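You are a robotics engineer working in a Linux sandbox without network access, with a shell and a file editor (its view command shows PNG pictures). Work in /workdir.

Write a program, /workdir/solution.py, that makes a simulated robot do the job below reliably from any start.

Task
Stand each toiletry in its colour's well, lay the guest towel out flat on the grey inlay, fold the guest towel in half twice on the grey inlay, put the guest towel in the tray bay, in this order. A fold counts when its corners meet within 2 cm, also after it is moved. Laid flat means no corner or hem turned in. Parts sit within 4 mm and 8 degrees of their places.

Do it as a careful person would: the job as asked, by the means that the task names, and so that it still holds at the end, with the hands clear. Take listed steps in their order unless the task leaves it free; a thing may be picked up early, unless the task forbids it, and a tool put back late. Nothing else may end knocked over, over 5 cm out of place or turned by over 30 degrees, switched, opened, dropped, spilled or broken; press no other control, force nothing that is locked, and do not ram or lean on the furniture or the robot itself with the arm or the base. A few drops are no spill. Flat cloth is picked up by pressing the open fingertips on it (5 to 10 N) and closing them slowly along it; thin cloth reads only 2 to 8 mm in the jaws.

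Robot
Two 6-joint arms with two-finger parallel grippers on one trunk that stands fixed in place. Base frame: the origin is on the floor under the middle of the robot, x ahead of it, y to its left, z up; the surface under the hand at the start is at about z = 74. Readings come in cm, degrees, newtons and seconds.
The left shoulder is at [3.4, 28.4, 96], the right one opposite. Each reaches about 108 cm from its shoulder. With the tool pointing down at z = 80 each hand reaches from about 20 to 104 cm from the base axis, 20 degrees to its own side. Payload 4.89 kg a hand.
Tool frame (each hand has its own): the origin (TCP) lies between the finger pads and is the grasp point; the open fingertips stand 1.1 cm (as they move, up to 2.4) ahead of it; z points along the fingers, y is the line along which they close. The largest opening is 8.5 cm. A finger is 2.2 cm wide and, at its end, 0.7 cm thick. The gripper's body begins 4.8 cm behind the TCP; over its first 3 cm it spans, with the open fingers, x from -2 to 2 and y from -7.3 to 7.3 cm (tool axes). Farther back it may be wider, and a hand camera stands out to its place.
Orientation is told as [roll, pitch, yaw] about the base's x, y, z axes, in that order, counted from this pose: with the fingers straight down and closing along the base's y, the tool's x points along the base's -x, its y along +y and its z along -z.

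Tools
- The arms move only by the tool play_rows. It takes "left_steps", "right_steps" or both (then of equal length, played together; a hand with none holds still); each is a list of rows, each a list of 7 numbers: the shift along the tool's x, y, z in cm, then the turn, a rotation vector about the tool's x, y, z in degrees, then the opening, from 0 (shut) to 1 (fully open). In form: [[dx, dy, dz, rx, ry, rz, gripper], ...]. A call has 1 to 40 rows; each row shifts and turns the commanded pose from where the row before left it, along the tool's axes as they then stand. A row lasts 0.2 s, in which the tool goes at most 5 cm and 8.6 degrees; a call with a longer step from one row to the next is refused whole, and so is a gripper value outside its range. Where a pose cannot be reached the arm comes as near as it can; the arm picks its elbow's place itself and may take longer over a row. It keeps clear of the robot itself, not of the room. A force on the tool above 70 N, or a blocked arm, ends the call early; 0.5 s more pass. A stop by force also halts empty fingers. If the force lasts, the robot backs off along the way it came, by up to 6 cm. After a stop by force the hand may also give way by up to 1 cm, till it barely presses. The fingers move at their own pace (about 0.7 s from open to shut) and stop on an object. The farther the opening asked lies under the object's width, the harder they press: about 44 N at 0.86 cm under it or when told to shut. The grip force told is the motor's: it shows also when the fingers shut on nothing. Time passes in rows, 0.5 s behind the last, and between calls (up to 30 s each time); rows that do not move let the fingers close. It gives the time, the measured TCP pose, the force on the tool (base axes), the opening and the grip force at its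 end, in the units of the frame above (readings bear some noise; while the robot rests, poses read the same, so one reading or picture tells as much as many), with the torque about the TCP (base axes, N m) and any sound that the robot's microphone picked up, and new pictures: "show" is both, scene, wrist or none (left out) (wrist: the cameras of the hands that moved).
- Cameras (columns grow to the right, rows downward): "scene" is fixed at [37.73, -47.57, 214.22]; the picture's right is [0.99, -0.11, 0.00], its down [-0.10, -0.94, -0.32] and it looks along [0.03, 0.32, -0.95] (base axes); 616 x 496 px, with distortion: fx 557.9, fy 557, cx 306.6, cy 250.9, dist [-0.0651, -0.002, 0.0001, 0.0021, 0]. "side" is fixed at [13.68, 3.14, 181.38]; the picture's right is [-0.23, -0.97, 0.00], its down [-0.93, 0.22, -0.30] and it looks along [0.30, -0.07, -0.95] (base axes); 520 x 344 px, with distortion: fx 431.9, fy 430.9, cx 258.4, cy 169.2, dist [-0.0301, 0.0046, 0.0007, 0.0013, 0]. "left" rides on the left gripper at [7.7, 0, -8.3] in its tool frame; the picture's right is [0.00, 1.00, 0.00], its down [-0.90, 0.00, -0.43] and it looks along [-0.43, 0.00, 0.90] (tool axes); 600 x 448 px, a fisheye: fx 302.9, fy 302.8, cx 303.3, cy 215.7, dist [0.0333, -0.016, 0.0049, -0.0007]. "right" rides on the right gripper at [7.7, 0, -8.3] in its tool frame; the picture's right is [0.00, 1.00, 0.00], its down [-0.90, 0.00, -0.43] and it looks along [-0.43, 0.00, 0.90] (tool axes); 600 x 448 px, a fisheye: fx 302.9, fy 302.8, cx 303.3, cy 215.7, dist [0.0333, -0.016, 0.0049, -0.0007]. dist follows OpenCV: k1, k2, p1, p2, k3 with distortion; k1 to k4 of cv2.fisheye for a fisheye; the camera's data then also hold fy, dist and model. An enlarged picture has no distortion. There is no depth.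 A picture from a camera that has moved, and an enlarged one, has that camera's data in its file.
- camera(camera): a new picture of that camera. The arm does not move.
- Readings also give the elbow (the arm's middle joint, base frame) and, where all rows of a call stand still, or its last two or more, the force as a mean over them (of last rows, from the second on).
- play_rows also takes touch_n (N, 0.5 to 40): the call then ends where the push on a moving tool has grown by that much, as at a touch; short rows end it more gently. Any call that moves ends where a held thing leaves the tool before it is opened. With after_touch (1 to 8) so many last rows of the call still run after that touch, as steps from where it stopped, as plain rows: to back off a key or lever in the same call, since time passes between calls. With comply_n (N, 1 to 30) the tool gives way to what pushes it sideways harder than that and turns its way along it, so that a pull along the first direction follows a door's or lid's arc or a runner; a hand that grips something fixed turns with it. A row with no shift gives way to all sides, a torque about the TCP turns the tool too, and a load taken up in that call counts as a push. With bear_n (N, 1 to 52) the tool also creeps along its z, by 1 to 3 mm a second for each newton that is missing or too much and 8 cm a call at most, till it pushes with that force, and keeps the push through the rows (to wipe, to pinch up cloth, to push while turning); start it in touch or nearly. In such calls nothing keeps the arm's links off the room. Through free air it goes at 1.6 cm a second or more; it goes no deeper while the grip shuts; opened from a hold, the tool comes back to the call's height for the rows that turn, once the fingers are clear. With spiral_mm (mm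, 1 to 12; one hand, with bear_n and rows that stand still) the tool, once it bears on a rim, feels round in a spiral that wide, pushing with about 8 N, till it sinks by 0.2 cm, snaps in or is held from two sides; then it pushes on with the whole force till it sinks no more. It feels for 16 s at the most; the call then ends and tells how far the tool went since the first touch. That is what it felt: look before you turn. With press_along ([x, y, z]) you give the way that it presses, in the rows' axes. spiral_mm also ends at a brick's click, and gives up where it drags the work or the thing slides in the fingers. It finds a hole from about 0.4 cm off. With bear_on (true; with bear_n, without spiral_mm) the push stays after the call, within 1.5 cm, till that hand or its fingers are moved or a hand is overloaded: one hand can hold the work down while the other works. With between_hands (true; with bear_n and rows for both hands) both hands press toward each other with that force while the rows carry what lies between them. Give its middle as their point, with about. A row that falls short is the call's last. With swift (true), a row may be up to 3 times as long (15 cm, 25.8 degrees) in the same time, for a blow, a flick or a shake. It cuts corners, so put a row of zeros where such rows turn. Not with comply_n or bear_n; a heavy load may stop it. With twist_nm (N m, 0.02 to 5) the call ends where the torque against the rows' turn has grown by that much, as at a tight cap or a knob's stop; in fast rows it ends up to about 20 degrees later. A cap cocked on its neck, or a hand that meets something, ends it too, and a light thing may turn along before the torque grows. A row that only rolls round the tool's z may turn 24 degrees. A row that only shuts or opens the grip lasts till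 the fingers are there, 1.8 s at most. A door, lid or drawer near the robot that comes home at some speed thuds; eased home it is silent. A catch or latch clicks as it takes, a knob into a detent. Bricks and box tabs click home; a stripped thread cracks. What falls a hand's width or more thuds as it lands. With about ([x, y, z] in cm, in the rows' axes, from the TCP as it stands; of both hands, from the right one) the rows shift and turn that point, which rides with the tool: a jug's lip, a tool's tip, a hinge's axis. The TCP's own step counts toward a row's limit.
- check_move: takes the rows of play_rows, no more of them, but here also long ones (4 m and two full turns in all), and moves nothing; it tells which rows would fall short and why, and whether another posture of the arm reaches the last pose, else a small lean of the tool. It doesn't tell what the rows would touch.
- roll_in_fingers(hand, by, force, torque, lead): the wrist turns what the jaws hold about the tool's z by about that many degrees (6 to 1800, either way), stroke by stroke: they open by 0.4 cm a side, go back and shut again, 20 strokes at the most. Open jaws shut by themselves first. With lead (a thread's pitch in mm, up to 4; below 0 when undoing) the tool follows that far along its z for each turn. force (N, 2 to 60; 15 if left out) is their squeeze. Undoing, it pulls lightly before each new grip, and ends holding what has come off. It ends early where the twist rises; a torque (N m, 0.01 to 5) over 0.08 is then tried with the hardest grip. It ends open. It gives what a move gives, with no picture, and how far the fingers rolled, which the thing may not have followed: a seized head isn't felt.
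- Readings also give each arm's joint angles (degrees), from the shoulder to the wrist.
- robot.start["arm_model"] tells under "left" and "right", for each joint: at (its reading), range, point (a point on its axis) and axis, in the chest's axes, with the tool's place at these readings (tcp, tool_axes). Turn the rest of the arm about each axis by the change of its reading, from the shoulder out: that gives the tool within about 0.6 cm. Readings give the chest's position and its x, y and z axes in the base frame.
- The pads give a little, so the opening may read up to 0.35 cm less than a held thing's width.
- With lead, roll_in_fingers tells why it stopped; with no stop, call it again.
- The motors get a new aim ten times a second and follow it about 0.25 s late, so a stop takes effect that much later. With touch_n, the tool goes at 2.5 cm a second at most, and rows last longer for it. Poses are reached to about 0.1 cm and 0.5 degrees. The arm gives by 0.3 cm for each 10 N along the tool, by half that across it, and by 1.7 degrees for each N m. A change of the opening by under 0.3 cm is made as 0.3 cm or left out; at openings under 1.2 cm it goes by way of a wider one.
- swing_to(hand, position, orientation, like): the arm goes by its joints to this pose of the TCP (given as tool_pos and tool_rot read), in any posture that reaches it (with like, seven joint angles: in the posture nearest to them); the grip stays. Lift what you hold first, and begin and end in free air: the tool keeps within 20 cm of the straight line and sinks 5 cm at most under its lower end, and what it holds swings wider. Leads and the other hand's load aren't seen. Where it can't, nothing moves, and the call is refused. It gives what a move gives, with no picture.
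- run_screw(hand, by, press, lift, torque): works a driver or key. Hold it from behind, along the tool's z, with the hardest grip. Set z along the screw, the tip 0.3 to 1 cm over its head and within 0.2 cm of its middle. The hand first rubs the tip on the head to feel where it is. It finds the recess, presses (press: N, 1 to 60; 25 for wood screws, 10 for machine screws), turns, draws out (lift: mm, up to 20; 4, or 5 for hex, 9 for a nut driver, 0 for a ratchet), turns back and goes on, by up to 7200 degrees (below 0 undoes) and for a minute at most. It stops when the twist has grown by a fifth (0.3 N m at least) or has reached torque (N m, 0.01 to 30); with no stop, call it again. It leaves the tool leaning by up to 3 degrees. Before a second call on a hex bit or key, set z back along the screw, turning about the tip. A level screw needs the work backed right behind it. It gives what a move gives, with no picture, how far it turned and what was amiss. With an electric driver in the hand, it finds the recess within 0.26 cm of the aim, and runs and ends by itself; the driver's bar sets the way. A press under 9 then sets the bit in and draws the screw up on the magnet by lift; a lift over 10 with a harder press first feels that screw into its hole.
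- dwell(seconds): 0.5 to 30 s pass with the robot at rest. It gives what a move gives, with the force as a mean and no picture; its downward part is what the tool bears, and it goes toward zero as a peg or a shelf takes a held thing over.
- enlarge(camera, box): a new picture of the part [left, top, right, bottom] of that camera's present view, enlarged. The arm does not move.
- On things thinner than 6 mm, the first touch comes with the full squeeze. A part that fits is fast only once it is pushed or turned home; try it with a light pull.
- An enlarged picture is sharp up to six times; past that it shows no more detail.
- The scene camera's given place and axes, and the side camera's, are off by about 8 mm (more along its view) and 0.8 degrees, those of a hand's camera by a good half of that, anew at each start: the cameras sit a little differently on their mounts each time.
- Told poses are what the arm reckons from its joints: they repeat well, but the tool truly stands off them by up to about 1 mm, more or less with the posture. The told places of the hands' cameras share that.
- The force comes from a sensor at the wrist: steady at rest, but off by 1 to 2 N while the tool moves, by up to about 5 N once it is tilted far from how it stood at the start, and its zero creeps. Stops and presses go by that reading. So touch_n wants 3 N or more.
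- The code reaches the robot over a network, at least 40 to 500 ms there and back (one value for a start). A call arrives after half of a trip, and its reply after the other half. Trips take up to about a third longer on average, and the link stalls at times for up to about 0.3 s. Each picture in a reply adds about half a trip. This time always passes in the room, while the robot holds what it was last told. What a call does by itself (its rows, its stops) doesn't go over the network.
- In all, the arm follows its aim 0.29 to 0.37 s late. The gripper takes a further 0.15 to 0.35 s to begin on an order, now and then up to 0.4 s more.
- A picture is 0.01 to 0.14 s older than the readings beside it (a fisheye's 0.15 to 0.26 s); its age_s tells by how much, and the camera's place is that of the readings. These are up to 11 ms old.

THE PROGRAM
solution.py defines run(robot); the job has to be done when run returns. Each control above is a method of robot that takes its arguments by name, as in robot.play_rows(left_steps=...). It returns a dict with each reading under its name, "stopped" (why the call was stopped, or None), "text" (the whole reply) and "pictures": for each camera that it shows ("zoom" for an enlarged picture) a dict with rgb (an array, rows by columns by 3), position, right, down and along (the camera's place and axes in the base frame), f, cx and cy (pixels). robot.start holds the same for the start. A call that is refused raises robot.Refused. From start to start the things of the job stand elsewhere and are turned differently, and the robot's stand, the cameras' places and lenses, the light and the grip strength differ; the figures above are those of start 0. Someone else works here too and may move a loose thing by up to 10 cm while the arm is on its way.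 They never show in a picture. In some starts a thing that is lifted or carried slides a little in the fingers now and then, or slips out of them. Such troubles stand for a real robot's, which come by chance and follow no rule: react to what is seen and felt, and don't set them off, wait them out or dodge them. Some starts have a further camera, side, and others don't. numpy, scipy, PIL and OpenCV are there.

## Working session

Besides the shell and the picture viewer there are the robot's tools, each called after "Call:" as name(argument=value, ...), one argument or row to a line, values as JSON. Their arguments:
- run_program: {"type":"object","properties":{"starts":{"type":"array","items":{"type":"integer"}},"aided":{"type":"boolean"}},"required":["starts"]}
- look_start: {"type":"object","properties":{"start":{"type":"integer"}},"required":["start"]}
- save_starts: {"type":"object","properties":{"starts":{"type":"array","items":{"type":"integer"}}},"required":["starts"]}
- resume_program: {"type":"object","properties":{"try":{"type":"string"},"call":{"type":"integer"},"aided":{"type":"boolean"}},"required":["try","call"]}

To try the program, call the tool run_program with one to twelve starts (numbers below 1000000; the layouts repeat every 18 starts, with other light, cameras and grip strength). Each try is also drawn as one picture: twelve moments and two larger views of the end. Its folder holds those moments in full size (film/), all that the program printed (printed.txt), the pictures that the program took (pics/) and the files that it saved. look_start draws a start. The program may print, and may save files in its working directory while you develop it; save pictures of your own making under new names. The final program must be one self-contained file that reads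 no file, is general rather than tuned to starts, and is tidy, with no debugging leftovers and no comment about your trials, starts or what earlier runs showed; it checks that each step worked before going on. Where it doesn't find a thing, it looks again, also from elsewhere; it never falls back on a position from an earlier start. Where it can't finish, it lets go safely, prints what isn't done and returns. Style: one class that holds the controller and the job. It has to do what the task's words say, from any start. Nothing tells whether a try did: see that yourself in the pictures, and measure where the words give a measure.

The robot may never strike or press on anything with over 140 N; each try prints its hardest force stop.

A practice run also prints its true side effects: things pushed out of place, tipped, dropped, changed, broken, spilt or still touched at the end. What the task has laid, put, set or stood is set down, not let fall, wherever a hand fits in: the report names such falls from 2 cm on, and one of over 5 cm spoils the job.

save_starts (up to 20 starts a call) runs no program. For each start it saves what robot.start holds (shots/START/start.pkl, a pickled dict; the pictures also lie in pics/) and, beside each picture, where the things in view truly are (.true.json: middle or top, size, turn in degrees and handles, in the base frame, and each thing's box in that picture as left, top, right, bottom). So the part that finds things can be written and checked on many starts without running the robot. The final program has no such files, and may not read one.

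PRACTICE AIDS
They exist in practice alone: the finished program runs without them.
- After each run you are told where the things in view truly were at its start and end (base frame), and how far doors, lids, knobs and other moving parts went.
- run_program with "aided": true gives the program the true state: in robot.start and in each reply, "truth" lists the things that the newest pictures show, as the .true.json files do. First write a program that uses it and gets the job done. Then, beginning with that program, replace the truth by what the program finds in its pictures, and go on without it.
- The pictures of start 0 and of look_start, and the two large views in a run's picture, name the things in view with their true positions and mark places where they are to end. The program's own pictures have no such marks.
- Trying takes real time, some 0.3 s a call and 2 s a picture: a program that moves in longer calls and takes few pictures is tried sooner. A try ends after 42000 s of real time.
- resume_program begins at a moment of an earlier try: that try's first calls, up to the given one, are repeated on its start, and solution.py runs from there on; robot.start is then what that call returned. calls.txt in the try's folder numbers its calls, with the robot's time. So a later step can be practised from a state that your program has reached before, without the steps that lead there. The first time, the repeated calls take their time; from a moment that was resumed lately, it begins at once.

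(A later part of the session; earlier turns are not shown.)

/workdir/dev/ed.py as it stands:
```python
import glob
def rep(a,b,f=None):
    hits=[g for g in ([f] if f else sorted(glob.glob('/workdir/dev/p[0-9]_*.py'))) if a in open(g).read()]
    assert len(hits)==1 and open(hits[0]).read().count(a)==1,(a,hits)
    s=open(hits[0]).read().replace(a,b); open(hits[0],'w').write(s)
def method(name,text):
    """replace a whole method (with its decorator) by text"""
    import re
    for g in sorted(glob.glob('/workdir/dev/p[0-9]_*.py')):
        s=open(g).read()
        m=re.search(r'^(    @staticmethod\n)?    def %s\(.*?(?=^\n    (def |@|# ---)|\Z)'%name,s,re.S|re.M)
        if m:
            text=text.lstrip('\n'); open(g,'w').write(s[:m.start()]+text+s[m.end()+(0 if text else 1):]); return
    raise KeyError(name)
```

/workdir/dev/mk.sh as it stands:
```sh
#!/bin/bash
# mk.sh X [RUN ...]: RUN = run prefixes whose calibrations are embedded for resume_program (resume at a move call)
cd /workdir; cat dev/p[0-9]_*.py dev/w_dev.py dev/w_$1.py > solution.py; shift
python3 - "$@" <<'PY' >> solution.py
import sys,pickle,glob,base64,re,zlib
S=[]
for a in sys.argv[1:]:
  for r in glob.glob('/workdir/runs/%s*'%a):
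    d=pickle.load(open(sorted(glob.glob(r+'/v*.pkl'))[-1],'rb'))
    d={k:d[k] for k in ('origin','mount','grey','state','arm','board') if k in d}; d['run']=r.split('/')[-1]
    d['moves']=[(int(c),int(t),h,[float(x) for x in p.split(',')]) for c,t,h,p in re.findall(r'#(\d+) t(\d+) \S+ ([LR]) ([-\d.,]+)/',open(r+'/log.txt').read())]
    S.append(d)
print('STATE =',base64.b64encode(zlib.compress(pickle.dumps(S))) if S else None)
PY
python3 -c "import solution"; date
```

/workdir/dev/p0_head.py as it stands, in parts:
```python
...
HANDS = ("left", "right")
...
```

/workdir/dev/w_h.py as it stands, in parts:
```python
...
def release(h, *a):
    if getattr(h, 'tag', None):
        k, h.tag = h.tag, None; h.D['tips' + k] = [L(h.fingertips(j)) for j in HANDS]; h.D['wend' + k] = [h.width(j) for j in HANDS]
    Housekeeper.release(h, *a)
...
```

Call:
resume_program(
  try="042_start39",
  call=151,
  aided=true,
)

```text
start 39: the program ran to its end; ended at 883 s after 252 calls; force stops 0; side effects: none; picture: runs/043_start39/film.png
truly, at the start (base frame, cm): bath oil flask middle [58.7, 24.2, 75.4], turned -177.0 degrees; mouthwash flask middle [71.2, 24.3, 75.6], turned 0.0 degrees; hand cream flask middle [51.2, 34.6, 78.3], turned 51.0 degrees; bath salts jar middle [40.9, 39.1, 75.8], turned 90.0 degrees; sun lotion flask middle [50.0, 30.0, 78.5], turned -163.0 degrees; lip balm pot middle [59.4, 37.9, 77.3], turned -34.0 degrees; guest towel middle [63.6, 3.6, 76.4], its own corners [[59.4, 3.4, 74.3], [71.5, -4.9, 74.3], [73.5, 6.3, 74.3], [47.8, 4.5, 74.3]], 27% lying open; grey inlay top [61.0, 4.0, 74.0], turned -90.0 degrees; tray bay top [60.0, -33.1, 74.6], turned -90.0 degrees; work board middle [60.5, 34.8, 74.4], turned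 -90.0 degrees; bath tray middle [60.0, -36.5, 75.1], turned -90.0 degrees; letter flap of flat 7 middle [71.2, -59.6, 104.0], turned to -0.0 degrees (shut 0.0, open 80.0); letter box door of flat 7 middle [71.2, -59.6, 100.7], turned to 0.0 degrees (shut 0.0, open 88.0)
truly, at the end (base frame, cm): bath oil flask middle [72.3, -45.0, 78.4], turned 86.0 degrees; mouthwash flask middle [67.5, -45.0, 78.1], turned -64.0 degrees; hand cream flask middle [62.6, -45.1, 78.0], turned -69.0 degrees; bath salts jar middle [57.7, -45.1, 77.4], turned 139.0 degrees; sun lotion flask middle [52.8, -45.0, 78.2], turned 116.0 degrees; lip balm pot middle [47.8, -45.0, 77.0], turned -139.0 degrees; guest towel middle [60.2, -33.5, 75.8], its own corners [[69.6, -25.8, 77.3], [69.3, -24.9, 76.4], [70.1, -24.9, 75.5], [69.6, -25.3, 74.9]], 25% lying open; grey inlay top [61.0, 4.0, 74.0], turned -90.0 degrees; tray bay top [60.1, -33.1, 74.6], turned -90.0 degrees; work board middle [60.5, 34.8, 74.4], turned -90.0 degrees; bath tray middle [60.1, -36.5, 75.1], turned -90.0 degrees; letter box lock of flat 7 middle [61.2, -61.0, 99.0], turned to 0.0 degrees (shut 0.0, open 90.0); letter box door of flat 8 middle [44.2, -59.6, 100.7], turned to 0.0 degrees (shut 0.0, open 88.0); letter flap of flat 8 middle [44.2, -59.6, 104.0], turned to -0.0 degrees (shut 0.0, open 80.0); letter box door of flat 7 middle [71.2, -59.6, 100.7], turned to 0.0 degrees (shut 0.0, open 88.0); letter flap of flat 7 middle [71.2, -59.6, 104.0], turned to -0.0 degrees (shut 0.0, open 80.0)
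truly, parts that move: letter flap of flat 7 turns from 0 (shut) to 80 (open) degrees: -0 at the start, -0 to -0 on the way, -0 at the end; letter box door of flat 7 turns from 0 (shut) to 88 (open) degrees: 0 at the start, 0 to 0 on the way, 0 at the end; letter box door of flat 8 turns from 0 (shut) to 88 (open) degrees: 0 at the start, 0 to 0 on the way, 0 at the end; letter flap of flat 8 turns from 0 (shut) to 80 (open) degrees: -0 at the start, -0 to -0 on the way, -0 at the end; letter box door of flat 6 turns from 0 (shut) to 88 (open) degrees: 0 at the start, 0 to 0 on the way, 0 at the end; letter box lock of flat 7 turns from 0 (shut) to 90 (open) degrees: 0 at the start, 0 to 0 on the way, 0 at the end
[] fails 1 real 1388
```

```bash
cd /workdir; grep -E "^TAKE|^[a-z_]+: |^DATA|^LETGO pur" runs/043_start39/log.txt | sed -E 's/array//g; s/ +/ /g; s/"n_[a-z0-9]*": [0-9]*, //g; s/"(tips|quad|pinch|flat)[0-9]*": \[\[[^a-z]*\]\], //g' | cut -c1-900 | grep -vE "yellow|green"; cd dev; sed -i 's/^LIMIT = .*/LIMIT = 7500/' w_h.py; ./mk.sh h
```

```text
TAKE left Bottle(name='purple', foot=([-14.62, 45.97, 1.8 ]), axis=([-1. , 0.09, 0. ])) -> [ -1.4 -19.5 1.8] [-0.87 0.5 0. ] cost 3.8 1.8
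LETGO purple [ -1.45 -19.55 1.63] well [ 1.97 29.52 1.03]
TAKE right Bottle(name='purple', foot=([ -1.47, -19.64, 1.8 ]), axis=([-0.86, 0.52, 0. ])) -> [ -4. -18. 0.] [0. 0. 1.] cost 4.3 1.8
LETGO purple [ -4.03 -17.95 0.02] well [-0.61 31.13 -0.58]
TAKE right Bottle(name='purple', foot=([ -3.92, -17.93, 0. ]), axis=([0., 0., 1.])) -> [ -3.41 -49.07 0.6 ] [0. 0. 1.] cost 3.2 1.8
LETGO purple [ -3.65 -49.01 0.86] well [-0.24 0.06 0.26]
move: a wall is in the way
DATA {"t0": 604.1, "lays0": 0, "limit": 1.7, "lean": 4, "t1": 737.0, "lays": 1, "order": [3, 2, 1, 0], "w1": [0.3, 0.53], "wend1": [0.27, 0.53], "one": [[13.45, 21.86, 0.3], [12.15, 21.96, 1.0], [-16.75, 23.36, 0.9], [-16.05, 22.46, 0.3]], "misses": [0.65, -0.32], "ok1": true, "w2": [0.76, 0.65], "wend2": [0.65, 0.65], "two": [[-16.25, 22.46, 3.0], [-16.95, 22.96, 1.7], [-16.45, 23.46, 0.9], [-15.85, 22.56, 0.3]], "est2": [[-15.6, 22.68], [-15.89, 22.41], [-16.74, 23.34], [-16.74, 22.09]], "lag2": 1.05, "ok2": true, "w3": 0.87, "wend3": [8.51, 0.84], "bay": [[8.55, -29.84, 3.3], [8.25, -28.94, 2.4], [9.05, -28.94, 1.5], [8.55, -29.34, 0.9]], "gap": 1.44, "over": [0.92, -0.32], "ok3": true}
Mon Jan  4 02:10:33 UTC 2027
```

```bash
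cd /workdir; grep -m2 -E "take>rest" runs/043_start39/log.txt | cut -c1-100; cd dev; python3 -c "
from ed import *
rep('self.release(HANDS, 2.5, 5 * onward)','self.release(HANDS, 2.5, 4 * onward)')"; ./mk.sh h
```

```text
  #178 t361 advance_a_toiletry>take>rest L -17.5,45.8,2.6/36,-3,85 F1,1,2 w5.62/36 R -1.0,-48.0,20.1
  #190 t393 advance_a_toiletry>take>rest L -4.2,32.9,26.0/-0,0,0 F1,-0,0 w6.84/0 R -4.0,-18.0,2.8/-1
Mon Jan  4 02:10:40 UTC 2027
```

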